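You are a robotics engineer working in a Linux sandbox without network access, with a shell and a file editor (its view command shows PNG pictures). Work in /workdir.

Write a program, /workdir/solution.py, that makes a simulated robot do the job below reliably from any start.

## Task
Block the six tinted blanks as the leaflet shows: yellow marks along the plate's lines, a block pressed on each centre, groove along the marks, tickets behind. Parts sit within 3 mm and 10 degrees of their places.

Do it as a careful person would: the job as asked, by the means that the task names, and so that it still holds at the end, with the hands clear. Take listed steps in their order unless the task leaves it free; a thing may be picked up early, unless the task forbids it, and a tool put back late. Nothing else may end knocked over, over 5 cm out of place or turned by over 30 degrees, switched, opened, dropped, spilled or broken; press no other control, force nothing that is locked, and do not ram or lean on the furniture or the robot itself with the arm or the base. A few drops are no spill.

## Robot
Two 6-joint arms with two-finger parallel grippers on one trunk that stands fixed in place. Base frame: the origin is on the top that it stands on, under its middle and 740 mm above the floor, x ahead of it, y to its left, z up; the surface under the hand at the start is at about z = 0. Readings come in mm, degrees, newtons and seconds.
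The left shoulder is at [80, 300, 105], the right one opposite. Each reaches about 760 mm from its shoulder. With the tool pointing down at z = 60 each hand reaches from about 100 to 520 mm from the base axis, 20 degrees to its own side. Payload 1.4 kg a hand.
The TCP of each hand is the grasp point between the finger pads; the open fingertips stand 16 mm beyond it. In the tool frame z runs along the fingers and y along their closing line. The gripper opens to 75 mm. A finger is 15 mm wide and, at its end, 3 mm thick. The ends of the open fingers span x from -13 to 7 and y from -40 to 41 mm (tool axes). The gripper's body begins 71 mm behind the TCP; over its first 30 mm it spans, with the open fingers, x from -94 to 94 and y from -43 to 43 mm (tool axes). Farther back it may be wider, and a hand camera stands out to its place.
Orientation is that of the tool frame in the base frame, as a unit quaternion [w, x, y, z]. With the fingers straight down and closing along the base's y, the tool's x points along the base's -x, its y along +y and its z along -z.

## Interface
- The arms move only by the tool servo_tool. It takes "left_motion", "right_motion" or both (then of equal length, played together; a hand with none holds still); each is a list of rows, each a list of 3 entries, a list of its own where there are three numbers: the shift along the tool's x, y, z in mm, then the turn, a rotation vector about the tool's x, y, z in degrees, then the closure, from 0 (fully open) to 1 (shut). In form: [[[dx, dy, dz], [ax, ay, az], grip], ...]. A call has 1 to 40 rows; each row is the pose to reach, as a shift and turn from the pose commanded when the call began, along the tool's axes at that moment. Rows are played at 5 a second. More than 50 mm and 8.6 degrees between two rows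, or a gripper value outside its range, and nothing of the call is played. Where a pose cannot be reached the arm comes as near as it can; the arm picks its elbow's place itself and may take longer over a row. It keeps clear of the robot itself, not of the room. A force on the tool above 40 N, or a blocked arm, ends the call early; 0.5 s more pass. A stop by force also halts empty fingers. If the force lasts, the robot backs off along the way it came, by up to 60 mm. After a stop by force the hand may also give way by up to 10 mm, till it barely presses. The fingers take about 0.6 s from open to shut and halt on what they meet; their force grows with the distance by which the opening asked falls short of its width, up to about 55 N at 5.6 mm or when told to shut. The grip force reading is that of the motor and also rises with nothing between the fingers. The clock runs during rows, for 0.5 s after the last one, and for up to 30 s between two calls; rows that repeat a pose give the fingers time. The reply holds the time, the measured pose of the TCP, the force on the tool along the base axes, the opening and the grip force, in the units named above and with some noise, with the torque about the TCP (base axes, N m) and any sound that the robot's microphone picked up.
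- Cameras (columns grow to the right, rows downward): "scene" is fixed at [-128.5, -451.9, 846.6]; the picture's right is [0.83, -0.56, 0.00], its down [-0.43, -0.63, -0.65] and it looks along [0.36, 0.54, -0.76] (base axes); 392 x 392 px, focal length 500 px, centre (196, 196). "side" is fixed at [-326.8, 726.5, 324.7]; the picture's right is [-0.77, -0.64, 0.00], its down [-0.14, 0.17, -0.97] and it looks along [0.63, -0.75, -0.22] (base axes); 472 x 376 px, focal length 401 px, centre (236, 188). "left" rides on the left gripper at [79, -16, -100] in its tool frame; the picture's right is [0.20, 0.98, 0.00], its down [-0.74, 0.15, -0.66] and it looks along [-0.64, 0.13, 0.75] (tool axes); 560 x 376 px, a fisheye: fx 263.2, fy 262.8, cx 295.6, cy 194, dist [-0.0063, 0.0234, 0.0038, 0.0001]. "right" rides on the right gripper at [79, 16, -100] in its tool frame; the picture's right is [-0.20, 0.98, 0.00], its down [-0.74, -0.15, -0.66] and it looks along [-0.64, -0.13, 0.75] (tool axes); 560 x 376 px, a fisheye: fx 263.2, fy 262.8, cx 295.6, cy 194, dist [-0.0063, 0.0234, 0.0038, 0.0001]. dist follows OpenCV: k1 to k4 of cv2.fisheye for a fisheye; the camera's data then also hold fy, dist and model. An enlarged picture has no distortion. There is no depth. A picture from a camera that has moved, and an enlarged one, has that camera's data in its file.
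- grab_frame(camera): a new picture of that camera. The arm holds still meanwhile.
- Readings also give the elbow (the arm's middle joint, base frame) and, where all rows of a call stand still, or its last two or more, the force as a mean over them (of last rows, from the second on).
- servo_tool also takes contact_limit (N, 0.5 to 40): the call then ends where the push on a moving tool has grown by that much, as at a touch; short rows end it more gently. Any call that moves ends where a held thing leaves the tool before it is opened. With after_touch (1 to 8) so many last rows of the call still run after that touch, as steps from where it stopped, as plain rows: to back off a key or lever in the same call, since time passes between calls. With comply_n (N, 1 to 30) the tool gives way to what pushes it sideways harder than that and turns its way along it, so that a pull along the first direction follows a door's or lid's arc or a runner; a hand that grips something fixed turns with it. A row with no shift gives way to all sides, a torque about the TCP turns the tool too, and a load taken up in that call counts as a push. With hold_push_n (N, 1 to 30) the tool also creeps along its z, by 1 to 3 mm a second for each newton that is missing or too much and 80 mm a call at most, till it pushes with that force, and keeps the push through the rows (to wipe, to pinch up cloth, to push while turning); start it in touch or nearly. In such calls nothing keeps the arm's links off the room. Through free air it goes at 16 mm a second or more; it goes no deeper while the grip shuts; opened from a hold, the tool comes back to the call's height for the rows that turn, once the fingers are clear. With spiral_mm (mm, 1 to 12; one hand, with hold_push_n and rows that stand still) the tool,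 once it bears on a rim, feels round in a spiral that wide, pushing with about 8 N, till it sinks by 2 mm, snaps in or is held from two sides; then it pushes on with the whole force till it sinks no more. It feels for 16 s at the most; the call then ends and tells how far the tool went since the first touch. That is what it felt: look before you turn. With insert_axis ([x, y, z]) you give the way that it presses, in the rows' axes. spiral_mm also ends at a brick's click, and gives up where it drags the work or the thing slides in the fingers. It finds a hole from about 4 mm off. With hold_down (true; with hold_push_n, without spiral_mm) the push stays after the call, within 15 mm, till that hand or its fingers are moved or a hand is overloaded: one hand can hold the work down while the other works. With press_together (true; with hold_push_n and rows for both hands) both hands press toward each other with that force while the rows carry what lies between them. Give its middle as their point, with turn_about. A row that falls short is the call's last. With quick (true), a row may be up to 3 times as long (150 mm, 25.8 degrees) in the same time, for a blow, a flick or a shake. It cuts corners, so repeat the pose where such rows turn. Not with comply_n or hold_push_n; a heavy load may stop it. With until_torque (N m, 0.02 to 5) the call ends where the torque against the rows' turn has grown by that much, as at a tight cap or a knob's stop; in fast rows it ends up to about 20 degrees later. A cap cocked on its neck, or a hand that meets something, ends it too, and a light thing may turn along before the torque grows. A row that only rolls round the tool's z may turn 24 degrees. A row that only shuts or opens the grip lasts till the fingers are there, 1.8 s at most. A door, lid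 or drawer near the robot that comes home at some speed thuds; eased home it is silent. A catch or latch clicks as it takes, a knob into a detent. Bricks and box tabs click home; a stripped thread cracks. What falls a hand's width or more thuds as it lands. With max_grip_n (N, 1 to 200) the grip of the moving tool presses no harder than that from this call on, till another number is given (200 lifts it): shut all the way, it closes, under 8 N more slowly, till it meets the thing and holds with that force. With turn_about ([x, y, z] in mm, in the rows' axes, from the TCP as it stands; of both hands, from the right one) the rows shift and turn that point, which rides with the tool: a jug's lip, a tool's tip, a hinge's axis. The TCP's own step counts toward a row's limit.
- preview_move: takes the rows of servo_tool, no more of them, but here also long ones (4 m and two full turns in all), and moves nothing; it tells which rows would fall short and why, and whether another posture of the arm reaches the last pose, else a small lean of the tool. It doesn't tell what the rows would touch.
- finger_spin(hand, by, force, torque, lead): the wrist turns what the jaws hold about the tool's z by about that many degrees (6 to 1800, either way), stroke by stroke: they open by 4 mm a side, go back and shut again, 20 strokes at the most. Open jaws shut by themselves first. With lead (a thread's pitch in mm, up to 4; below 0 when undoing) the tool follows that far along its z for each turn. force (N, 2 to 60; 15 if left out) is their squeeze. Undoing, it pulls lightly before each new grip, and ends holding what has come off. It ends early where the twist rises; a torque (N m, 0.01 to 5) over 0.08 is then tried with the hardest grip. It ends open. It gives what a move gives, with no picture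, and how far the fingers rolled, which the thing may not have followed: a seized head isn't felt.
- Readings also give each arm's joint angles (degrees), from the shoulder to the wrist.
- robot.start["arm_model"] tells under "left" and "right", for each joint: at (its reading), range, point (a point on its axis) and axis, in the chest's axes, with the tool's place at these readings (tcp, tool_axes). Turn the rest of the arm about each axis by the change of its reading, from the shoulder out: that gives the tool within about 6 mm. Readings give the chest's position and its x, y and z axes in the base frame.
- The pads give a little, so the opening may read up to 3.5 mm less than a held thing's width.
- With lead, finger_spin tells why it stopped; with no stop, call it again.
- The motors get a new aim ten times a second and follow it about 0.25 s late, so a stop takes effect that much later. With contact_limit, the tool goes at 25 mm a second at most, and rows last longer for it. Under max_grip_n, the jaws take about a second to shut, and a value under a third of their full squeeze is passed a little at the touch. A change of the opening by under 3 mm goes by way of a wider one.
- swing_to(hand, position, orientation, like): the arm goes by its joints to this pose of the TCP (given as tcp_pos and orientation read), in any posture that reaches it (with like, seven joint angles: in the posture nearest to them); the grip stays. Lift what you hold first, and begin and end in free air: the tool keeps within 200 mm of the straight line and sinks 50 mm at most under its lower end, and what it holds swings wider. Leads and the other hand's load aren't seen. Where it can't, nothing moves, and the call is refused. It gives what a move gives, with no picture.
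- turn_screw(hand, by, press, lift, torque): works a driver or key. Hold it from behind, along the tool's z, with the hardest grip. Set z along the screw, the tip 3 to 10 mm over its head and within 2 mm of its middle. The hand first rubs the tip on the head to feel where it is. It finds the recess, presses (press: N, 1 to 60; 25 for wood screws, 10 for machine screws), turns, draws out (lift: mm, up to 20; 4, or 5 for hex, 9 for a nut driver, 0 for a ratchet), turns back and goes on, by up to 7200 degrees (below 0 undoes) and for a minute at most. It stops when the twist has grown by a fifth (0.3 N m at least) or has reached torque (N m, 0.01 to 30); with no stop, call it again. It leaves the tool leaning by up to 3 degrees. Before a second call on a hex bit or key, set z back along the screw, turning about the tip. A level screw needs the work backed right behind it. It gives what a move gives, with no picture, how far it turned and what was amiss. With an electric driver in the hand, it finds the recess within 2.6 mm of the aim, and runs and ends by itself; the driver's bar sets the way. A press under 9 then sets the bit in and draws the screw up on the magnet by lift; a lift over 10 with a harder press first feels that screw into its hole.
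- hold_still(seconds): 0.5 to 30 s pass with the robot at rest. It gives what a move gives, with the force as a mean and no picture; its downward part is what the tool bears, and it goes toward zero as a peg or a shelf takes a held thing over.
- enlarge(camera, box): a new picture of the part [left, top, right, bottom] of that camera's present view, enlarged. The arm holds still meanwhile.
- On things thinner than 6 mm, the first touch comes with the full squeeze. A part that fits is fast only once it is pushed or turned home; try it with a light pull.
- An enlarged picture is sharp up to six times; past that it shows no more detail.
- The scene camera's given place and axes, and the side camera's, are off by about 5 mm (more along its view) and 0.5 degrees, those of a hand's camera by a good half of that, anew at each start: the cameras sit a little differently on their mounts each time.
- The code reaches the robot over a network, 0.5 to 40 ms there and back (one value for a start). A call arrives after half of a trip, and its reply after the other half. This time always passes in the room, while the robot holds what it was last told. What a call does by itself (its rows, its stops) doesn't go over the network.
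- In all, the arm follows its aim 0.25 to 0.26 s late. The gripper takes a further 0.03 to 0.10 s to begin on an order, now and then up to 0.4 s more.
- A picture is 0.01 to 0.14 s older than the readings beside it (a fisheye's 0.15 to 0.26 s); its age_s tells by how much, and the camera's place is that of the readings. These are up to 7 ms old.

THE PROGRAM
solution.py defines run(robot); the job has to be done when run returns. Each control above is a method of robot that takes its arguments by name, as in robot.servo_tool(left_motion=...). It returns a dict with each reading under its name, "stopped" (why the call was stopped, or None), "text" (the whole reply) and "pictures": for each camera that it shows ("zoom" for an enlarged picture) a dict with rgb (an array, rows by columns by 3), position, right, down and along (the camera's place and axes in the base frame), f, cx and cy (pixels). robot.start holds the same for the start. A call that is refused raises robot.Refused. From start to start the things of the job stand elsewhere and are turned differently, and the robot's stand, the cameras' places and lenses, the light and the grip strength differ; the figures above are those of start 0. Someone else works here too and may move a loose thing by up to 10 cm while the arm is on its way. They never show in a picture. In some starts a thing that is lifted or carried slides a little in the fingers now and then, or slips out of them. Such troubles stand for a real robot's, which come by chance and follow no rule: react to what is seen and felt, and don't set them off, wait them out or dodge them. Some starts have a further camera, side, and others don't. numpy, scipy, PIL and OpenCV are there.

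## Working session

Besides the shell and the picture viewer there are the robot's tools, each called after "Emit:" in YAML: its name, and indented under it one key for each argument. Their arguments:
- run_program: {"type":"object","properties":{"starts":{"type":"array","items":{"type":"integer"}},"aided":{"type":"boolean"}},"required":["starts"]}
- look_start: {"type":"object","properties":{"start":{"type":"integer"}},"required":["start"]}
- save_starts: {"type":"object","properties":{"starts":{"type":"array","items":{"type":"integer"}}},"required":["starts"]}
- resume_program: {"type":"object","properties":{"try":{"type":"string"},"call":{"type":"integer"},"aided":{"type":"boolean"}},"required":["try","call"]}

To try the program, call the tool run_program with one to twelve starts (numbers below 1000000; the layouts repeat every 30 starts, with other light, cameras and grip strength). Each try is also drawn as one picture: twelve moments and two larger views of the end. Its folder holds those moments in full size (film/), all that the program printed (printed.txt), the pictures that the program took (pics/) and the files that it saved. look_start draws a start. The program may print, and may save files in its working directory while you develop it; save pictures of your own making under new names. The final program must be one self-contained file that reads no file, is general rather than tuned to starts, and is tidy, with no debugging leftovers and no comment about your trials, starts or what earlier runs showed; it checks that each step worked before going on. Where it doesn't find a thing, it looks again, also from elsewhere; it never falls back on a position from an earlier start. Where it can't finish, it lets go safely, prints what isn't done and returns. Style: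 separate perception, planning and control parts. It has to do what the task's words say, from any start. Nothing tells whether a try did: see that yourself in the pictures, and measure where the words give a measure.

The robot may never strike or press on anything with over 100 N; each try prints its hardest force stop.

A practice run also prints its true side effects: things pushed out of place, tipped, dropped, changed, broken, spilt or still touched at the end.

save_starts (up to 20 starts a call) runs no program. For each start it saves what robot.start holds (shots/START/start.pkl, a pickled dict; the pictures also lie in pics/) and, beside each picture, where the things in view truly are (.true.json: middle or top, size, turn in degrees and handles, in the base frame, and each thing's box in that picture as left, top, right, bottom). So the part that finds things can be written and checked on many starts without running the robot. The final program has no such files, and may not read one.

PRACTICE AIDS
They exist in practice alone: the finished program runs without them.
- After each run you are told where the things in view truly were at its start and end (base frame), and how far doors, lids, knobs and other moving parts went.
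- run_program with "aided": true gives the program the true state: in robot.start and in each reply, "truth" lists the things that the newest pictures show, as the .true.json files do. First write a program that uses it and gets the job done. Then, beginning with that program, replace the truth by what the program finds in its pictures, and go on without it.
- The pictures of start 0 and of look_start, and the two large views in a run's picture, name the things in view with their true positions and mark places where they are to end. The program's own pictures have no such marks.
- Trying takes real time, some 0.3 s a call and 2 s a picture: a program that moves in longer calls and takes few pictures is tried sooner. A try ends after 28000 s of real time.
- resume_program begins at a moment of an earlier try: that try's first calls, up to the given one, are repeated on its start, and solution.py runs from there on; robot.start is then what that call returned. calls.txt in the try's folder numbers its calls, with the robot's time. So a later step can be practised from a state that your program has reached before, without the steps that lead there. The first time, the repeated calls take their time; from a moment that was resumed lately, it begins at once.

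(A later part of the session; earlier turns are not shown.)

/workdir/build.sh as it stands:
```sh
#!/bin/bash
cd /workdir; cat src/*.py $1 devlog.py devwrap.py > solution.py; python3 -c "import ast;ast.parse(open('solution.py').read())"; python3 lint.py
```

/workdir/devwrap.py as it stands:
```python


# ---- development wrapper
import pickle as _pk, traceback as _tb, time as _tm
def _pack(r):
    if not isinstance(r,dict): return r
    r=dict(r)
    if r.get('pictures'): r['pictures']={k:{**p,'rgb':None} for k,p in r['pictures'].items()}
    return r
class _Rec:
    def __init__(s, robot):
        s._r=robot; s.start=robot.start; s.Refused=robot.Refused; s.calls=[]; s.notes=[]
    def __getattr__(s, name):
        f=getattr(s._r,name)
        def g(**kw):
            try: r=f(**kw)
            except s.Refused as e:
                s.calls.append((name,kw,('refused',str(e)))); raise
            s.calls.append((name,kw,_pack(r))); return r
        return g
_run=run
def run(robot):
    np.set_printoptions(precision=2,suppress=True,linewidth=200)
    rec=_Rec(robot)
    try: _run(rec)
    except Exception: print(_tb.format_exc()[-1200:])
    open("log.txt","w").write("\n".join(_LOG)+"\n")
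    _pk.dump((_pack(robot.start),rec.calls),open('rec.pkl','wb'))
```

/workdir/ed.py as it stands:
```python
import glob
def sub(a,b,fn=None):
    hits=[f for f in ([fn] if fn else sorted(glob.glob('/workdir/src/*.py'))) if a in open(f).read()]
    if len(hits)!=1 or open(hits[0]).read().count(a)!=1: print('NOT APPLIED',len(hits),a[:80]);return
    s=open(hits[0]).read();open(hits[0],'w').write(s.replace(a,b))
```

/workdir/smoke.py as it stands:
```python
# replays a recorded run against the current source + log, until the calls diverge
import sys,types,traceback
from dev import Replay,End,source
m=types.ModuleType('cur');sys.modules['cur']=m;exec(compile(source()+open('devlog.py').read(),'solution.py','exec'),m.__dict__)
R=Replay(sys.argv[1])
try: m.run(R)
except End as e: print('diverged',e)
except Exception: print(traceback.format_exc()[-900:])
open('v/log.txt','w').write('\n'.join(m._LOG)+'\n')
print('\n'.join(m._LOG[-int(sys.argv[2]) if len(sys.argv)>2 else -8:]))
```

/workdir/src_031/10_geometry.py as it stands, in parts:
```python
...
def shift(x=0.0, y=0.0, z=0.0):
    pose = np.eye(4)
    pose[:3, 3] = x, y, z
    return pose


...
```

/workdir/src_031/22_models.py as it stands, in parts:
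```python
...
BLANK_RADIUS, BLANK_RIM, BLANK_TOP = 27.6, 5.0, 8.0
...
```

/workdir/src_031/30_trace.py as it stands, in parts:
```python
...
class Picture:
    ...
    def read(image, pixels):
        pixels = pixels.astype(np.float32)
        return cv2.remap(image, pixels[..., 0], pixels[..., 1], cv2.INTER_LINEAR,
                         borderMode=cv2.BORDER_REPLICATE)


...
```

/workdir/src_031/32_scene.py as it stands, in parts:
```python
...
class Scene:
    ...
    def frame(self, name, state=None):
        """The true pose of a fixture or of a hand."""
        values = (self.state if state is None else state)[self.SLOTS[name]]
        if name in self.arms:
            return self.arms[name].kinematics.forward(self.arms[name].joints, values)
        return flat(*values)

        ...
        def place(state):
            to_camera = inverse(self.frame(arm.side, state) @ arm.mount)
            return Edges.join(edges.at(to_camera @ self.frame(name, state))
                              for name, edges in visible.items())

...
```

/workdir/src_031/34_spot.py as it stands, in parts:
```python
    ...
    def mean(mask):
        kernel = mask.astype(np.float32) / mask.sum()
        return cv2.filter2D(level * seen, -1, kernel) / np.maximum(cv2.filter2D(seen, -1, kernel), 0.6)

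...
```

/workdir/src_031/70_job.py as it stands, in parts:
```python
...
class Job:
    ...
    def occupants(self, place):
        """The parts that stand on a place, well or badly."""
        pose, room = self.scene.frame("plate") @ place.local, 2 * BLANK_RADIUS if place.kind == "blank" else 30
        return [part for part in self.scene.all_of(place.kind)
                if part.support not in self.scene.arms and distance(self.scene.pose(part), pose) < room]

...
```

View /workdir/runs/031_start124/film.png

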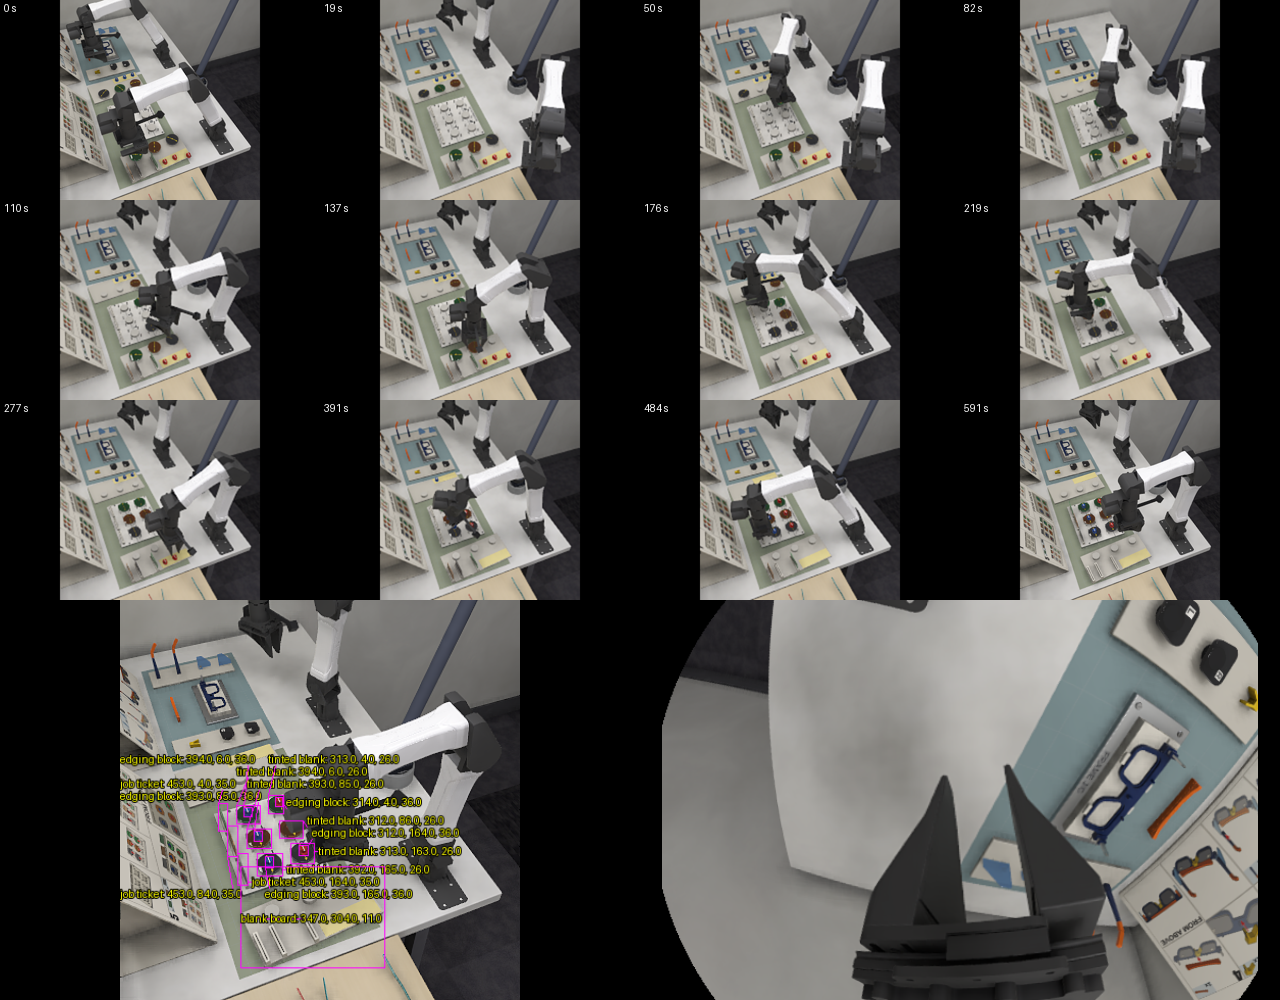

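```bash
cd /workdir && cat > st.py <<'E'
import glob,re,sys,numpy as np
B=[];K=[];KN=[];tags=[]
for p in sys.argv[1:]:
  for d in sorted(glob.glob(f'runs/{p}*')):
    try: t=open(d+'/log.txt').read().split('\nEND')[1]
    except Exception: continue
    P={'blank':[],'block':[]}
    for m in re.finditer(r'(blank|block) plate \[(.*?)\]',t): P[m[1]].append(np.array(m[2].split(),float))
    nom=lambda v:np.array([40*np.sign(v[0]),80*round(v[1]/80)])
    for k in P['block']:
        b=[b for b in P['blank'] if np.hypot(*(b-k)[:2])<10]
        if b: b=b[0];B.append(b[:2]-nom(b));K.append((k-b)[:2]);tags.append(d.split('/')[-1])
B=np.array(B);K=np.array(K);n=lambda v:np.linalg.norm(v,axis=1)
q=lambda v:np.percentile(n(v),[50,90,97,99,100]).round(2)
print(len(B),'blank',q(B),'mean',B.mean(0).round(2),K.mean(0).round(2),'corr',np.corrcoef(B.ravel(),K.ravel())[0,1].round(2))
for a in (0,.25,.4,.5): print(a,'block/blank',q(K-a*B),'block/plate',q(K+(1-a)*B))
for i in np.argsort(-n(K+B))[:6]: print(tags[i],B[i].round(1),K[i].round(1))
E
python3 st.py 024 025 031
```

```text
195 blank [0.92 1.36 1.6  1.81 2.3 ] mean [-0.43  0.1 ] [-0.17  0.01] corr 0.01
0 block/blank [0.57 1.04 1.39 2.69 4.02] block/plate [1.1  1.86 2.37 2.51 4.21]
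0.25 block/blank [0.59 1.12 1.29 2.82 3.99] block/plate [0.91 1.58 2.12 2.37 4.16]
0.4 block/blank [0.64 1.18 1.41 2.86 3.96] block/plate [0.8  1.41 1.99 2.42 4.13]
0.5 block/blank [0.7  1.26 1.56 2.88 3.95] block/plate [0.74 1.28 1.87 2.46 4.11]
025_start112 [-0.4  0.3] [-3.3 -2.3]
024_start107 [-1.3  0.4] [-1.2 -0.2]
025_start104 [-1.1 -0.3] [-1.4  0.1]
025_start104 [0.1 0.3] [ 0.9 -2.6]
031_start124 [ 0.  -2.3] [-0.6 -0.1]
024_start99 [-0.6  0.5] [-1.4  0.9]
```

```bash
cd /workdir && python3 - <<'E'
from ed import sub
sub('''        if place.base:
            return self.scene.pose(self.occupants(place.base)[0]) @ shift(z=BLANK_TOP)
        return self.scene.frame("plate") @ place.local
''','''        """The pose for a place's part. A block goes on its blank's centre, erring toward the seat's."""
        pose = self.scene.frame("plate") @ place.local
        if not place.base:
            return pose
        centre = self.scene.pose(self.occupants(place.base)[0]) @ shift(z=BLANK_TOP)
        return shift(*0.25 * (pose - centre)[:2, 3]) @ centre
''')
E
./build.sh; python3 smoke.py 031_start122 3
```

```text
unused globals [] unused methods []
diverged (209, 'servo_tool')
   #205 al 0.90 block 0.76 miss[-0.2 2.8 30.4 0.1 -0.0 0.4] F[-0 0 2]
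    poise [-4 -3 122 60 88 90]
   #208 al 0.87 block 0.80 miss[-0.6 -2.9 13.1 -3.2 -0.1 -0.2] F[3 -0 1]
```

Emit:
run_program:
  starts: [211,215,216,217,219,220,221,222,225,227,228,230]

```text
start 211: the program ran to its end; ended at 554 s after 533 calls; force stops 0; side effects: none; picture: runs/032_start211/film.png
truly, at the start (base frame, mm): tinted blank middle [231.0, 219.0, 24.0], turned -58.0 degrees; edging block middle [210.0, 313.0, 16.0], turned 164.0 degrees; tinted blank middle [419.0, -167.0, 24.0], turned -142.0 degrees; edging block middle [231.0, -237.0, 16.0], turned -92.0 degrees; job ticket middle [421.0, 274.0, 33.0], turned -93.0 degrees; tinted blank middle [249.0, -160.0, 24.0], turned -12.0 degrees; edging block middle [265.0, 294.0, 16.0], turned -93.0 degrees; tinted blank middle [316.0, 214.0, 24.0], turned -118.0 degrees; edging block middle [276.0, -238.0, 16.0], turned -92.0 degrees; job ticket middle [456.0, 272.0, 33.0], turned -93.0 degrees; tinted blank middle [401.0, 210.0, 24.0], turned -33.0 degrees; edging block middle [319.0, 303.0, 16.0], turned 91.0 degrees; tinted blank middle [334.0, -164.0, 24.0], turned -72.0 degrees; edging block middle [321.0, -240.0, 16.0], turned -92.0 degrees; job ticket middle [352.0, 278.0, 33.0], turned -93.0 degrees; nose piece middle [401.0, -355.0, 14.0], turned -90.0 degrees
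truly, at the end (base frame, mm): tinted blank middle [343.0, 115.0, 26.0], turned -90.0 degrees; edging block middle [261.0, 114.0, 36.0], turned 89.0 degrees; tinted blank middle [263.0, 114.0, 26.0], turned -90.0 degrees; edging block middle [343.0, 116.0, 36.0], turned -90.0 degrees; job ticket middle [403.0, 116.0, 35.0], turned -90.0 degrees; tinted blank middle [262.0, 35.0, 26.0], turned 90.0 degrees; edging block middle [262.0, -44.0, 36.0], turned -91.0 degrees; tinted blank middle [342.0, 35.0, 26.0], turned -90.0 degrees; edging block middle [342.0, 35.0, 36.0], turned 90.0 degrees; job ticket middle [404.0, 35.0, 35.0], turned -90.0 degrees; tinted blank middle [263.0, -44.0, 26.0], turned -90.0 degrees; edging block middle [263.0, 35.0, 36.0], turned -90.0 degrees; tinted blank middle [342.0, -46.0, 26.0], turned -89.0 degrees; edging block middle [342.0, -45.0, 36.0], turned 90.0 degrees; job ticket middle [402.0, -46.0, 35.0], turned -90.0 degrees; blank board middle [328.0, 248.0, 11.0], turned -93.0 degrees
truly, parts that move: teal right temple turns from 0 (shut) to 89 (open) degrees: 0 at the start, 0 to 0 on the way, 0 at the end

start 215: the program ran to its end; ended at 645 s after 614 calls; force stops 0; side effects: none; picture: runs/032_start215/film.png
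truly, at the start (base frame, mm): tinted blank middle [229.0, 226.0, 24.0], turned -51.0 degrees; edging block middle [210.0, 301.0, 16.0], turned -86.0 degrees; tinted blank middle [338.0, -150.0, 24.0], turned -146.0 degrees; edging block middle [127.0, -224.0, 16.0], turned 142.0 degrees; job ticket middle [412.0, 302.0, 33.0], turned -86.0 degrees; tinted blank middle [169.0, -131.0, 24.0], turned -16.0 degrees; edging block middle [255.0, 304.0, 16.0], turned -86.0 degrees; tinted blank middle [314.0, 231.0, 24.0], turned -111.0 degrees; edging block middle [175.0, -225.0, 16.0], turned 163.0 degrees; job ticket middle [447.0, 304.0, 33.0], turned -86.0 degrees; tinted blank middle [399.0, 236.0, 24.0], turned -26.0 degrees; edging block middle [300.0, 307.0, 16.0], turned -86.0 degrees; tinted blank middle [254.0, -141.0, 24.0], turned -76.0 degrees; edging block middle [235.0, -216.0, 16.0], turned -96.0 degrees; job ticket middle [342.0, 298.0, 33.0], turned -86.0 degrees; nose piece middle [401.0, -355.0, 14.0], turned -90.0 degrees
truly, at the end (base frame, mm): tinted blank middle [343.0, 116.0, 26.0], turned -90.0 degrees; edging block middle [264.0, -45.0, 36.0], turned -91.0 degrees; tinted blank middle [263.0, 115.0, 26.0], turned 90.0 degrees; edging block middle [341.0, 116.0, 36.0], turned -90.0 degrees; job ticket middle [403.0, 116.0, 35.0], turned -90.0 degrees; tinted blank middle [343.0, 36.0, 26.0], turned -90.0 degrees; edging block middle [264.0, 115.0, 36.0], turned -90.0 degrees; tinted blank middle [263.0, 36.0, 26.0], turned -90.0 degrees; edging block middle [343.0, -45.0, 36.0], turned -89.0 degrees; job ticket middle [402.0, 35.0, 35.0], turned -90.0 degrees; tinted blank middle [343.0, -45.0, 26.0], turned 90.0 degrees; edging block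 middle [263.0, 37.0, 36.0], turned -91.0 degrees; tinted blank middle [263.0, -45.0, 26.0], turned 89.0 degrees; edging block middle [342.0, 37.0, 36.0], turned 90.0 degrees; job ticket middle [403.0, -45.0, 35.0], turned -90.0 degrees; blank board middle [321.0, 265.0, 11.0], turned -86.0 degrees
truly, parts that move: teal right temple turns from 0 (shut) to 89 (open) degrees: 0 at the start, 0 to 0 on the way, 0 at the end

start 216: the program ran to its end; ended at 636 s after 661 calls; force stops 0; side effects: none; picture: runs/032_start216/film.png
truly, at the start (base frame, mm): tinted blank middle [204.0, 589.0, 24.0], turned -56.0 degrees; edging block middle [190.0, 666.0, 16.0], turned -91.0 degrees; tinted blank middle [428.0, 168.0, 24.0], turned -141.0 degrees; edging block middle [224.0, 104.0, 16.0], turned -15.0 degrees; job ticket middle [392.0, 650.0, 33.0], turned -91.0 degrees; tinted blank middle [258.0, 172.0, 24.0], turned -11.0 degrees; edging block middle [233.0, 673.0, 16.0], turned 81.0 degrees; tinted blank middle [289.0, 587.0, 24.0], turned -116.0 degrees; edging block middle [286.0, 95.0, 16.0], turned -91.0 degrees; job ticket middle [427.0, 649.0, 33.0], turned -91.0 degrees; tinted blank middle [374.0, 585.0, 24.0], turned -31.0 degrees; edging block middle [280.0, 664.0, 16.0], turned -91.0 degrees; tinted blank middle [343.0, 170.0, 24.0], turned -71.0 degrees; edging block middle [331.0, 94.0, 16.0], turned -91.0 degrees; job ticket middle [322.0, 651.0, 33.0], turned -91.0 degrees; right frame hinge middle [366.0, -254.0, 42.0], turned to 0.0 degrees (shut 0.0, open 80.0)
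truly, at the end (base frame, mm): tinted blank middle [313.0, 464.0, 26.0], turned -90.0 degrees; edging block middle [313.0, 386.0, 36.0], turned -91.0 degrees; tinted blank middle [393.0, 465.0, 26.0], turned -90.0 degrees; edging block middle [392.0, 466.0, 36.0], turned -90.0 degrees; job ticket middle [453.0, 464.0, 35.0], turned -90.0 degrees; tinted blank middle [393.0, 384.0, 26.0], turned 90.0 degrees; edging block middle [313.0, 464.0, 36.0], turned 89.0 degrees; tinted blank middle [312.0, 385.0, 26.0], turned -90.0 degrees; edging block middle [394.0, 384.0, 36.0], turned -90.0 degrees; job ticket middle [453.0, 386.0, 35.0], turned -90.0 degrees; tinted blank middle [312.0, 304.0, 26.0], turned -91.0 degrees; edging block middle [312.0, 305.0, 36.0], turned -92.0 degrees; tinted blank middle [392.0, 305.0, 26.0], turned -90.0 degrees; edging block middle [392.0, 306.0, 36.0], turned -90.0 degrees; job ticket middle [454.0, 305.0, 35.0], turned -90.0 degrees; left side shield middle [270.0, -364.0, 29.0], turned -90.0 degrees
truly, parts that move: right frame hinge turns from 0 (shut) to 80 (open) degrees: 0 at the start, 0 to 0 on the way, 0 at the end

start 217: the program ran to its end; ended at 687 s after 689 calls; force stops 0; side effects: none; picture: runs/032_start217/film.png
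truly, at the start (base frame, mm): tinted blank middle [228.0, 279.0, 24.0], turned -54.0 degrees; edging block middle [195.0, 351.0, 16.0], turned 117.0 degrees; tinted blank middle [449.0, -97.0, 24.0], turned -129.0 degrees; edging block middle [283.0, -210.0, 16.0], turned -79.0 degrees; job ticket middle [414.0, 347.0, 33.0], turned -89.0 degrees; tinted blank middle [283.0, -131.0, 24.0], turned 1.0 degrees; edging block middle [244.0, 349.0, 16.0], turned 164.0 degrees; tinted blank middle [313.0, 281.0, 24.0], turned -114.0 degrees; edging block middle [328.0, -201.0, 16.0], turned -79.0 degrees; job ticket middle [449.0, 348.0, 33.0], turned -89.0 degrees; tinted blank middle [398.0, 282.0, 24.0], turned -29.0 degrees; edging block middle [302.0, 357.0, 16.0], turned -89.0 degrees; tinted blank middle [366.0, -114.0, 24.0], turned -59.0 degrees; edging block middle [372.0, -192.0, 16.0], turned -79.0 degrees; job ticket middle [344.0, 346.0, 33.0], turned -89.0 degrees; right safety lens middle [358.0, -306.0, 23.0], turned -90.0 degrees
truly, at the end (base frame, mm): tinted blank middle [312.0, 165.0, 26.0], turned -89.0 degrees; edging block middle [313.0, 5.0, 36.0], turned 90.0 degrees; tinted blank middle [392.0, 165.0, 26.0], turned -90.0 degrees; edging block middle [391.0, 166.0, 36.0], turned -90.0 degrees; job ticket middle [453.0, 164.0, 35.0], turned -90.0 degrees; tinted blank middle [392.0, 85.0, 26.0], turned 90.0 degrees; edging block middle [312.0, 165.0, 36.0], turned 90.0 degrees; tinted blank middle [313.0, 86.0, 26.0], turned -90.0 degrees; edging block middle [393.0, 84.0, 36.0], turned -90.0 degrees; job ticket middle [454.0, 85.0, 35.0], turned -90.0 degrees; tinted blank middle [393.0, 6.0, 26.0], turned -91.0 degrees; edging block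 middle [313.0, 86.0, 36.0], turned -90.0 degrees; tinted blank middle [312.0, 4.0, 26.0], turned -90.0 degrees; edging block middle [393.0, 6.0, 36.0], turned 89.0 degrees; job ticket middle [453.0, 4.0, 35.0], turned -90.0 degrees; blank board middle [323.0, 315.0, 11.0], turned -89.0 degrees
truly, parts that move: left frame hinge turns from 0 (shut) to 80 (open) degrees: 0 at the start, 0 to 0 on the way, 0 at the end; teal right temple turns from 0 (shut) to 89 (open) degrees: 0 at the start, 0 to 0 on the way, 0 at the end

start 219: the program ran to its end; ended at 538 s after 511 calls; force stops 0; side effects: none; picture: runs/032_start219/film.png
truly, at the start (base frame, mm): tinted blank middle [208.0, 379.0, 24.0], turned -53.0 degrees; edging block middle [191.0, 456.0, 16.0], turned -88.0 degrees; tinted blank middle [349.0, -35.0, 24.0], turned -143.0 degrees; edging block middle [160.0, -103.0, 16.0], turned -93.0 degrees; job ticket middle [393.0, 450.0, 33.0], turned -88.0 degrees; tinted blank middle [179.0, -27.0, 24.0], turned -13.0 degrees; edging block middle [236.0, 457.0, 16.0], turned -88.0 degrees; tinted blank middle [293.0, 382.0, 24.0], turned -113.0 degrees; edging block middle [205.0, -105.0, 16.0], turned -93.0 degrees; job ticket middle [428.0, 451.0, 33.0], turned -88.0 degrees; tinted blank middle [378.0, 384.0, 24.0], turned -28.0 degrees; edging block middle [281.0, 459.0, 16.0], turned -88.0 degrees; tinted blank middle [264.0, -31.0, 24.0], turned -73.0 degrees; edging block middle [245.0, -93.0, 16.0], turned -103.0 degrees; job ticket middle [323.0, 448.0, 33.0], turned -88.0 degrees; left frame hinge middle [366.0, -316.0, 42.0], turned to 0.0 degrees (shut 0.0, open 80.0)
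truly, at the end (base frame, mm): tinted blank middle [312.0, 265.0, 26.0], turned -90.0 degrees; edging block middle [312.0, 265.0, 36.0], turned -90.0 degrees; tinted blank middle [392.0, 265.0, 26.0], turned -90.0 degrees; edging block middle [394.0, 264.0, 36.0], turned -88.0 degrees; job ticket middle [453.0, 265.0, 35.0], turned -90.0 degrees; tinted blank middle [392.0, 185.0, 26.0], turned 90.0 degrees; edging block middle [311.0, 185.0, 36.0], turned -91.0 degrees; tinted blank middle [312.0, 185.0, 26.0], turned -91.0 degrees; edging block middle [393.0, 185.0, 36.0], turned -90.0 degrees; job ticket middle [454.0, 185.0, 35.0], turned -90.0 degrees; tinted blank middle [312.0, 105.0, 26.0], turned -91.0 degrees; edging block middle [312.0, 106.0, 36.0], turned -91.0 degrees; tinted blank middle [392.0, 104.0, 26.0], turned -90.0 degrees; edging block middle [392.0, 105.0, 36.0], turned -90.0 degrees; job ticket middle [453.0, 104.0, 35.0], turned -90.0 degrees; blank board middle [302.0, 416.0, 11.0], turned -88.0 degrees
truly, parts that move: left frame hinge turns from 0 (shut) to 80 (open) degrees: 0 at the start, 0 to 0 on the way, 0 at the end; teal right temple turns from 0 (shut) to 89 (open) degrees: 0 at the start, 0 to 0 on the way, 0 at the end; right frame hinge turns from 0 (shut) to 80 (open) degrees: 0 at the start, 0 to 0 on the way, 0 at the end
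Trying again for the block on the back grey blank: the left arm stopped: stopped in row 3 (left hand): the held thing left the tool; the commanded pose is now the measured one

start 220: the program ran to its end; ended at 541 s after 565 calls; force stops 0; side effects: none; picture: runs/032_start220/film.png
truly, at the start (base frame, mm): tinted blank middle [160.0, 515.0, 24.0], turned -50.0 degrees; edging block middle [139.0, 591.0, 16.0], turned -85.0 degrees; tinted blank middle [393.0, 140.0, 24.0], turned -145.0 degrees; edging block middle [185.0, 80.0, 16.0], turned 13.0 degrees; job ticket middle [342.0, 595.0, 33.0], turned -85.0 degrees; tinted blank middle [223.0, 154.0, 24.0], turned -15.0 degrees; edging block middle [184.0, 594.0, 16.0], turned -85.0 degrees; tinted blank middle [245.0, 522.0, 24.0], turned -110.0 degrees; edging block middle [247.0, 75.0, 16.0], turned -95.0 degrees; job ticket middle [376.0, 598.0, 33.0], turned -85.0 degrees; tinted blank middle [330.0, 529.0, 24.0], turned -25.0 degrees; edging block middle [229.0, 598.0, 16.0], turned -85.0 degrees; tinted blank middle [308.0, 147.0, 24.0], turned -75.0 degrees; edging block middle [291.0, 71.0, 16.0], turned -95.0 degrees; job ticket middle [272.0, 590.0, 33.0], turned -85.0 degrees; right frame hinge middle [316.0, -304.0, 42.0], turned to 0.0 degrees (shut 0.0, open 80.0)
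truly, at the end (base frame, mm): tinted blank middle [263.0, 413.0, 26.0], turned -90.0 degrees; edging block middle [263.0, 414.0, 36.0], turned -91.0 degrees; tinted blank middle [343.0, 414.0, 26.0], turned -90.0 degrees; edging block middle [343.0, 415.0, 36.0], turned 89.0 degrees; job ticket middle [403.0, 414.0, 35.0], turned -90.0 degrees; tinted blank middle [342.0, 335.0, 26.0], turned -90.0 degrees; edging block middle [263.0, 335.0, 36.0], turned -91.0 degrees; tinted blank middle [263.0, 334.0, 26.0], turned -90.0 degrees; edging block middle [342.0, 337.0, 36.0], turned -90.0 degrees; job ticket middle [403.0, 334.0, 35.0], turned -90.0 degrees; tinted blank middle [262.0, 255.0, 26.0], turned -90.0 degrees; edging block middle [263.0, 256.0, 36.0], turned 89.0 degrees; tinted blank middle [342.0, 255.0, 26.0], turned -90.0 degrees; edging block middle [341.0, 256.0, 36.0], turned -90.0 degrees; job ticket middle [403.0, 255.0, 35.0], turned -90.0 degrees; right frame hinge middle [316.0, -304.0, 42.0], turned to 0.0 degrees (shut 0.0, open 80.0)
truly, parts that move: right frame hinge turns from 0 (shut) to 80 (open) degrees: 0 at the start, 0 to 0 on the way, 0 at the end

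start 221: the program ran to its end; ended at 496 s after 495 calls; force stops 0; side effects: none; picture: runs/032_start221/film.png
truly, at the start (base frame, mm): tinted blank middle [229.0, 363.0, 24.0], turned -48.0 degrees; edging block middle [205.0, 438.0, 16.0], turned -83.0 degrees; tinted blank middle [392.0, -1.0, 24.0], turned -143.0 degrees; edging block middle [190.0, -73.0, 16.0], turned -60.0 degrees; job ticket middle [407.0, 449.0, 33.0], turned -83.0 degrees; tinted blank middle [222.0, 8.0, 24.0], turned -13.0 degrees; edging block middle [249.0, 443.0, 16.0], turned -83.0 degrees; tinted blank middle [313.0, 373.0, 24.0], turned -108.0 degrees; edging block middle [248.0, -70.0, 16.0], turned -93.0 degrees; job ticket middle [442.0, 453.0, 33.0], turned -83.0 degrees; tinted blank middle [397.0, 383.0, 24.0], turned -23.0 degrees; edging block middle [294.0, 448.0, 16.0], turned -83.0 degrees; tinted blank middle [307.0, 3.0, 24.0], turned -73.0 degrees; edging block middle [308.0, -69.0, 16.0], turned 26.0 degrees; job ticket middle [337.0, 441.0, 33.0], turned -83.0 degrees; left frame hinge middle [366.0, -316.0, 42.0], turned to 0.0 degrees (shut 0.0, open 80.0)
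truly, at the end (base frame, mm): tinted blank middle [312.0, 264.0, 26.0], turned -90.0 degrees; edging block middle [312.0, 265.0, 36.0], turned -90.0 degrees; tinted blank middle [392.0, 265.0, 26.0], turned -90.0 degrees; edging block middle [392.0, 266.0, 36.0], turned -91.0 degrees; job ticket middle [453.0, 264.0, 35.0], turned -90.0 degrees; tinted blank middle [392.0, 186.0, 26.0], turned 90.0 degrees; edging block middle [312.0, 106.0, 36.0], turned 89.0 degrees; tinted blank middle [312.0, 186.0, 26.0], turned -90.0 degrees; edging block middle [393.0, 184.0, 36.0], turned -90.0 degrees; job ticket middle [453.0, 186.0, 35.0], turned -90.0 degrees; tinted blank middle [312.0, 106.0, 26.0], turned -90.0 degrees; edging block middle [313.0, 185.0, 36.0], turned -91.0 degrees; tinted blank middle [393.0, 105.0, 26.0], turned -90.0 degrees; edging block middle [393.0, 106.0, 36.0], turned 90.0 degrees; job ticket middle [453.0, 106.0, 35.0], turned -90.0 degrees; frame front middle [351.0, -385.0, 28.0], turned -90.0 degrees
truly, parts that move: left frame hinge turns from 0 (shut) to 80 (open) degrees: 0 at the start, 0 to 0 on the way, 0 at the end; teal right temple turns from 0 (shut) to 89 (open) degrees: 0 at the start, 0 to 0 on the way, 0 at the end

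start 222: the program ran to its end; ended at 669 s after 699 calls; force stops 0; side effects: none; picture: runs/032_start222/film.png
truly, at the start (base frame, mm): tinted blank middle [282.0, 213.0, 24.0], turned -50.0 degrees; edging block middle [260.0, 289.0, 16.0], turned -85.0 degrees; tinted blank middle [377.0, -148.0, 24.0], turned -145.0 degrees; edging block middle [187.0, -210.0, 16.0], turned -95.0 degrees; job ticket middle [462.0, 295.0, 33.0], turned -85.0 degrees; tinted blank middle [208.0, -134.0, 24.0], turned -15.0 degrees; edging block middle [305.0, 293.0, 16.0], turned -85.0 degrees; tinted blank middle [366.0, 221.0, 24.0], turned -110.0 degrees; edging block middle [229.0, -232.0, 16.0], turned -144.0 degrees; job ticket middle [497.0, 298.0, 33.0], turned -85.0 degrees; tinted blank middle [451.0, 229.0, 24.0], turned -25.0 degrees; edging block middle [350.0, 297.0, 16.0], turned -85.0 degrees; tinted blank middle [293.0, -141.0, 24.0], turned -75.0 degrees; edging block middle [276.0, -217.0, 16.0], turned -95.0 degrees; job ticket middle [393.0, 289.0, 33.0], turned -85.0 degrees; blank board middle [373.0, 256.0, 11.0], turned -85.0 degrees
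truly, at the end (base frame, mm): tinted blank middle [392.0, 116.0, 26.0], turned -90.0 degrees; edging block middle [313.0, 36.0, 36.0], turned -91.0 degrees; tinted blank middle [313.0, 114.0, 26.0], turned -90.0 degrees; edging block middle [392.0, 116.0, 36.0], turned -90.0 degrees; job ticket middle [454.0, 115.0, 35.0], turned -90.0 degrees; tinted blank middle [393.0, 36.0, 26.0], turned -90.0 degrees; edging block middle [313.0, -46.0, 36.0], turned 90.0 degrees; tinted blank middle [313.0, 36.0, 26.0], turned -90.0 degrees; edging block middle [392.0, -46.0, 36.0], turned 89.0 degrees; job ticket middle [453.0, 36.0, 35.0], turned -90.0 degrees; tinted blank middle [313.0, -45.0, 26.0], turned 89.0 degrees; edging block middle [313.0, 114.0, 36.0], turned -90.0 degrees; tinted blank middle [393.0, -46.0, 26.0], turned -91.0 degrees; edging block middle [393.0, 37.0, 36.0], turned -90.0 degrees; job ticket middle [453.0, -46.0, 35.0], turned -90.0 degrees; blank board middle [374.0, 257.0, 11.0], turned -85.0 degrees
truly, parts that move: teal right temple turns from 0 (shut) to 89 (open) degrees: 0 at the start, 0 to 0 on the way, 0 at the end

start 225: the program ran to its end; ended at 607 s after 619 calls; force stops 0; side effects: none; picture: runs/032_start225/film.png
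truly, at the start (base frame, mm): tinted blank middle [231.0, 260.0, 24.0], turned -50.0 degrees; edging block middle [210.0, 336.0, 16.0], turned -85.0 degrees; tinted blank middle [462.0, -116.0, 24.0], turned -142.0 degrees; edging block middle [275.0, -188.0, 16.0], turned -92.0 degrees; job ticket middle [412.0, 341.0, 33.0], turned -85.0 degrees; tinted blank middle [292.0, -112.0, 24.0], turned -12.0 degrees; edging block middle [255.0, 339.0, 16.0], turned -85.0 degrees; tinted blank middle [316.0, 267.0, 24.0], turned -110.0 degrees; edging block middle [320.0, -189.0, 16.0], turned -92.0 degrees; job ticket middle [447.0, 344.0, 33.0], turned -85.0 degrees; tinted blank middle [401.0, 275.0, 24.0], turned -25.0 degrees; edging block middle [299.0, 343.0, 16.0], turned -85.0 degrees; tinted blank middle [377.0, -114.0, 24.0], turned -72.0 degrees; edging block middle [365.0, -191.0, 16.0], turned -92.0 degrees; job ticket middle [342.0, 335.0, 33.0], turned -85.0 degrees; right safety lens middle [358.0, -306.0, 23.0], turned -90.0 degrees
truly, at the end (base frame, mm): tinted blank middle [392.0, 165.0, 26.0], turned -90.0 degrees; edging block middle [313.0, 5.0, 36.0], turned -90.0 degrees; tinted blank middle [312.0, 165.0, 26.0], turned -90.0 degrees; edging block middle [392.0, 85.0, 36.0], turned -91.0 degrees; job ticket middle [453.0, 165.0, 35.0], turned -90.0 degrees; tinted blank middle [392.0, 84.0, 26.0], turned -90.0 degrees; edging block middle [312.0, 86.0, 36.0], turned -91.0 degrees; tinted blank middle [312.0, 85.0, 26.0], turned -90.0 degrees; edging block middle [393.0, 165.0, 36.0], turned -91.0 degrees; job ticket middle [453.0, 86.0, 35.0], turned -90.0 degrees; tinted blank middle [394.0, 6.0, 26.0], turned 90.0 degrees; edging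 block middle [312.0, 166.0, 36.0], turned -90.0 degrees; tinted blank middle [313.0, 4.0, 26.0], turned -90.0 degrees; edging block middle [394.0, 6.0, 36.0], turned 90.0 degrees; job ticket middle [453.0, 5.0, 35.0], turned -90.0 degrees; blank board middle [323.0, 302.0, 11.0], turned -85.0 degrees
truly, parts that move: left frame hinge turns from 0 (shut) to 80 (open) degrees: 0 at the start, 0 to 0 on the way, 0 at the end; teal right temple turns from 0 (shut) to 89 (open) degrees: 0 at the start, 0 to 0 on the way, 0 at the end

start 227: the program ran to its end; ended at 507 s after 518 calls; force stops 0; side effects: none; picture: runs/032_start227/film.png
truly, at the start (base frame, mm): tinted blank middle [156.0, 569.0, 24.0], turned -55.0 degrees; edging block middle [141.0, 646.0, 16.0], turned -90.0 degrees; tinted blank middle [375.0, 202.0, 24.0], turned -136.0 degrees; edging block middle [196.0, 112.0, 16.0], turned -86.0 degrees; job ticket middle [343.0, 636.0, 33.0], turned -90.0 degrees; tinted blank middle [205.0, 190.0, 24.0], turned -6.0 degrees; edging block middle [186.0, 646.0, 16.0], turned -90.0 degrees; tinted blank middle [241.0, 570.0, 24.0], turned -115.0 degrees; edging block middle [240.0, 115.0, 16.0], turned -86.0 degrees; job ticket middle [378.0, 636.0, 33.0], turned -90.0 degrees; tinted blank middle [326.0, 570.0, 24.0], turned -30.0 degrees; edging block middle [231.0, 647.0, 16.0], turned -90.0 degrees; tinted blank middle [290.0, 196.0, 24.0], turned -66.0 degrees; edging block middle [285.0, 119.0, 16.0], turned -86.0 degrees; job ticket middle [273.0, 635.0, 33.0], turned -90.0 degrees; right frame hinge middle [366.0, -254.0, 42.0], turned to 0.0 degrees (shut 0.0, open 80.0)
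truly, at the end (base frame, mm): tinted blank middle [312.0, 464.0, 26.0], turned -90.0 degrees; edging block middle [312.0, 465.0, 36.0], turned -90.0 degrees; tinted blank middle [393.0, 465.0, 26.0], turned -90.0 degrees; edging block middle [393.0, 466.0, 36.0], turned -90.0 degrees; job ticket middle [453.0, 466.0, 35.0], turned -90.0 degrees; tinted blank middle [392.0, 386.0, 26.0], turned 90.0 degrees; edging block middle [311.0, 386.0, 36.0], turned -91.0 degrees; tinted blank middle [312.0, 385.0, 26.0], turned -90.0 degrees; edging block middle [393.0, 385.0, 36.0], turned -91.0 degrees; job ticket middle [452.0, 385.0, 35.0], turned -90.0 degrees; tinted blank middle [312.0, 305.0, 26.0], turned -90.0 degrees; edging block middle [312.0, 306.0, 36.0], turned -91.0 degrees; tinted blank middle [392.0, 305.0, 26.0], turned -90.0 degrees; edging block middle [392.0, 306.0, 36.0], turned -90.0 degrees; job ticket middle [453.0, 304.0, 35.0], turned -91.0 degrees; left side shield middle [270.0, -364.0, 29.0], turned -90.0 degrees
truly, parts that move: right frame hinge turns from 0 (shut) to 80 (open) degrees: 0 at the start, 0 to 0 on the way, 0 at the end

start 228: the program ran to its end; ended at 526 s after 498 calls; force stops 0; side effects: none; picture: runs/032_start228/film.png
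truly, at the start (base frame, mm): tinted blank middle [226.0, 283.0, 24.0], turned -59.0 degrees; edging block middle [216.0, 360.0, 16.0], turned -94.0 degrees; tinted blank middle [406.0, -94.0, 24.0], turned -142.0 degrees; edging block middle [218.0, -164.0, 16.0], turned -92.0 degrees; job ticket middle [417.0, 335.0, 33.0], turned -94.0 degrees; tinted blank middle [236.0, -88.0, 24.0], turned -12.0 degrees; edging block middle [261.0, 357.0, 16.0], turned -94.0 degrees; tinted blank middle [311.0, 277.0, 24.0], turned -119.0 degrees; edging block middle [263.0, -166.0, 16.0], turned -92.0 degrees; job ticket middle [452.0, 333.0, 33.0], turned -94.0 degrees; tinted blank middle [395.0, 271.0, 24.0], turned -34.0 degrees; edging block middle [306.0, 354.0, 16.0], turned -94.0 degrees; tinted blank middle [321.0, -91.0, 24.0], turned -72.0 degrees; edging block middle [305.0, -154.0, 16.0], turned 4.0 degrees; job ticket middle [347.0, 340.0, 33.0], turned -94.0 degrees; nose piece middle [401.0, -305.0, 14.0], turned -90.0 degrees
truly, at the end (base frame, mm): tinted blank middle [263.0, 165.0, 26.0], turned -90.0 degrees; edging block middle [263.0, 165.0, 36.0], turned -90.0 degrees; tinted blank middle [342.0, 165.0, 26.0], turned -90.0 degrees; edging block middle [342.0, 166.0, 36.0], turned 90.0 degrees; job ticket middle [403.0, 166.0, 35.0], turned -90.0 degrees; tinted blank middle [342.0, 86.0, 26.0], turned -90.0 degrees; edging block middle [261.0, 86.0, 36.0], turned -90.0 degrees; tinted blank middle [262.0, 86.0, 26.0], turned -90.0 degrees; edging block middle [341.0, 86.0, 36.0], turned 90.0 degrees; job ticket middle [403.0, 84.0, 35.0], turned -90.0 degrees; tinted blank middle [262.0, 6.0, 26.0], turned -91.0 degrees; edging block middle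 [262.0, 6.0, 36.0], turned -91.0 degrees; tinted blank middle [343.0, 6.0, 26.0], turned 90.0 degrees; edging block middle [343.0, 5.0, 36.0], turned -90.0 degrees; job ticket middle [403.0, 6.0, 35.0], turned -90.0 degrees; blank board middle [322.0, 310.0, 11.0], turned -94.0 degrees
truly, parts that move: left frame hinge turns from 0 (shut) to 80 (open) degrees: 0 at the start, 0 to 0 on the way, 0 at the end; teal right temple turns from 0 (shut) to 89 (open) degrees: 0 at the start, 0 to 0 on the way, 0 at the end; teal left temple turns from 0 (shut) to 89 (open) degrees: 0 at the start, 0 to 0 on the way, 0 at the end

start 230: the program ran to its end; ended at 574 s after 559 calls; force stops 0; side effects: none; picture: runs/032_start230/film.png
truly, at the start (base frame, mm): tinted blank middle [243.0, 275.0, 24.0], turned -59.0 degrees; edging block middle [234.0, 352.0, 16.0], turned -94.0 degrees; tinted blank middle [367.0, -132.0, 24.0], turned -149.0 degrees; edging block middle [173.0, -180.0, 16.0], turned -99.0 degrees; job ticket middle [435.0, 326.0, 33.0], turned -94.0 degrees; tinted blank middle [199.0, -106.0, 24.0], turned -19.0 degrees; edging block middle [279.0, 349.0, 16.0], turned -94.0 degrees; tinted blank middle [328.0, 268.0, 24.0], turned -119.0 degrees; edging block middle [220.0, -176.0, 16.0], turned -139.0 degrees; job ticket middle [469.0, 323.0, 33.0], turned -94.0 degrees; tinted blank middle [413.0, 262.0, 24.0], turned -34.0 degrees; edging block middle [324.0, 346.0, 16.0], turned -94.0 degrees; tinted blank middle [283.0, -119.0, 24.0], turned -79.0 degrees; edging block middle [261.0, -194.0, 16.0], turned -99.0 degrees; job ticket middle [365.0, 331.0, 33.0], turned -94.0 degrees; nose piece middle [401.0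, -305.0, 14.0], turned -90.0 degrees
truly, at the end (base frame, mm): tinted blank middle [262.0, 165.0, 26.0], turned -91.0 degrees; edging block middle [262.0, 165.0, 36.0], turned -91.0 degrees; tinted blank middle [342.0, 165.0, 26.0], turned -90.0 degrees; edging block middle [342.0, 166.0, 36.0], turned -90.0 degrees; job ticket middle [403.0, 166.0, 35.0], turned -90.0 degrees; tinted blank middle [343.0, 86.0, 26.0], turned 90.0 degrees; edging block middle [262.0, 86.0, 36.0], turned -91.0 degrees; tinted blank middle [262.0, 85.0, 26.0], turned -90.0 degrees; edging block middle [344.0, 84.0, 36.0], turned 90.0 degrees; job ticket middle [401.0, 86.0, 35.0], turned -90.0 degrees; tinted blank middle [262.0, 6.0, 26.0], turned -91.0 degrees; edging block middle [263.0, 7.0, 36.0], turned -92.0 degrees; tinted blank middle [341.0, 5.0, 26.0], turned 90.0 degrees; edging block middle [343.0, 5.0, 36.0], turned 89.0 degrees; job ticket middle [403.0, 4.0, 35.0], turned -90.0 degrees; blank board middle [340.0, 302.0, 11.0], turned -94.0 degrees
truly, parts that move: left frame hinge turns from 0 (shut) to 80 (open) degrees: 0 at the start, 0 to 0 on the way, 0 at the end; teal right temple turns from 0 (shut) to 89 (open) degrees: 0 at the start, 0 to 0 on the way, 0 at the end; teal left temple turns from 0 (shut) to 89 (open) degrees: 0 at the start, 0 to 0 on the way, 0 at the end
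```

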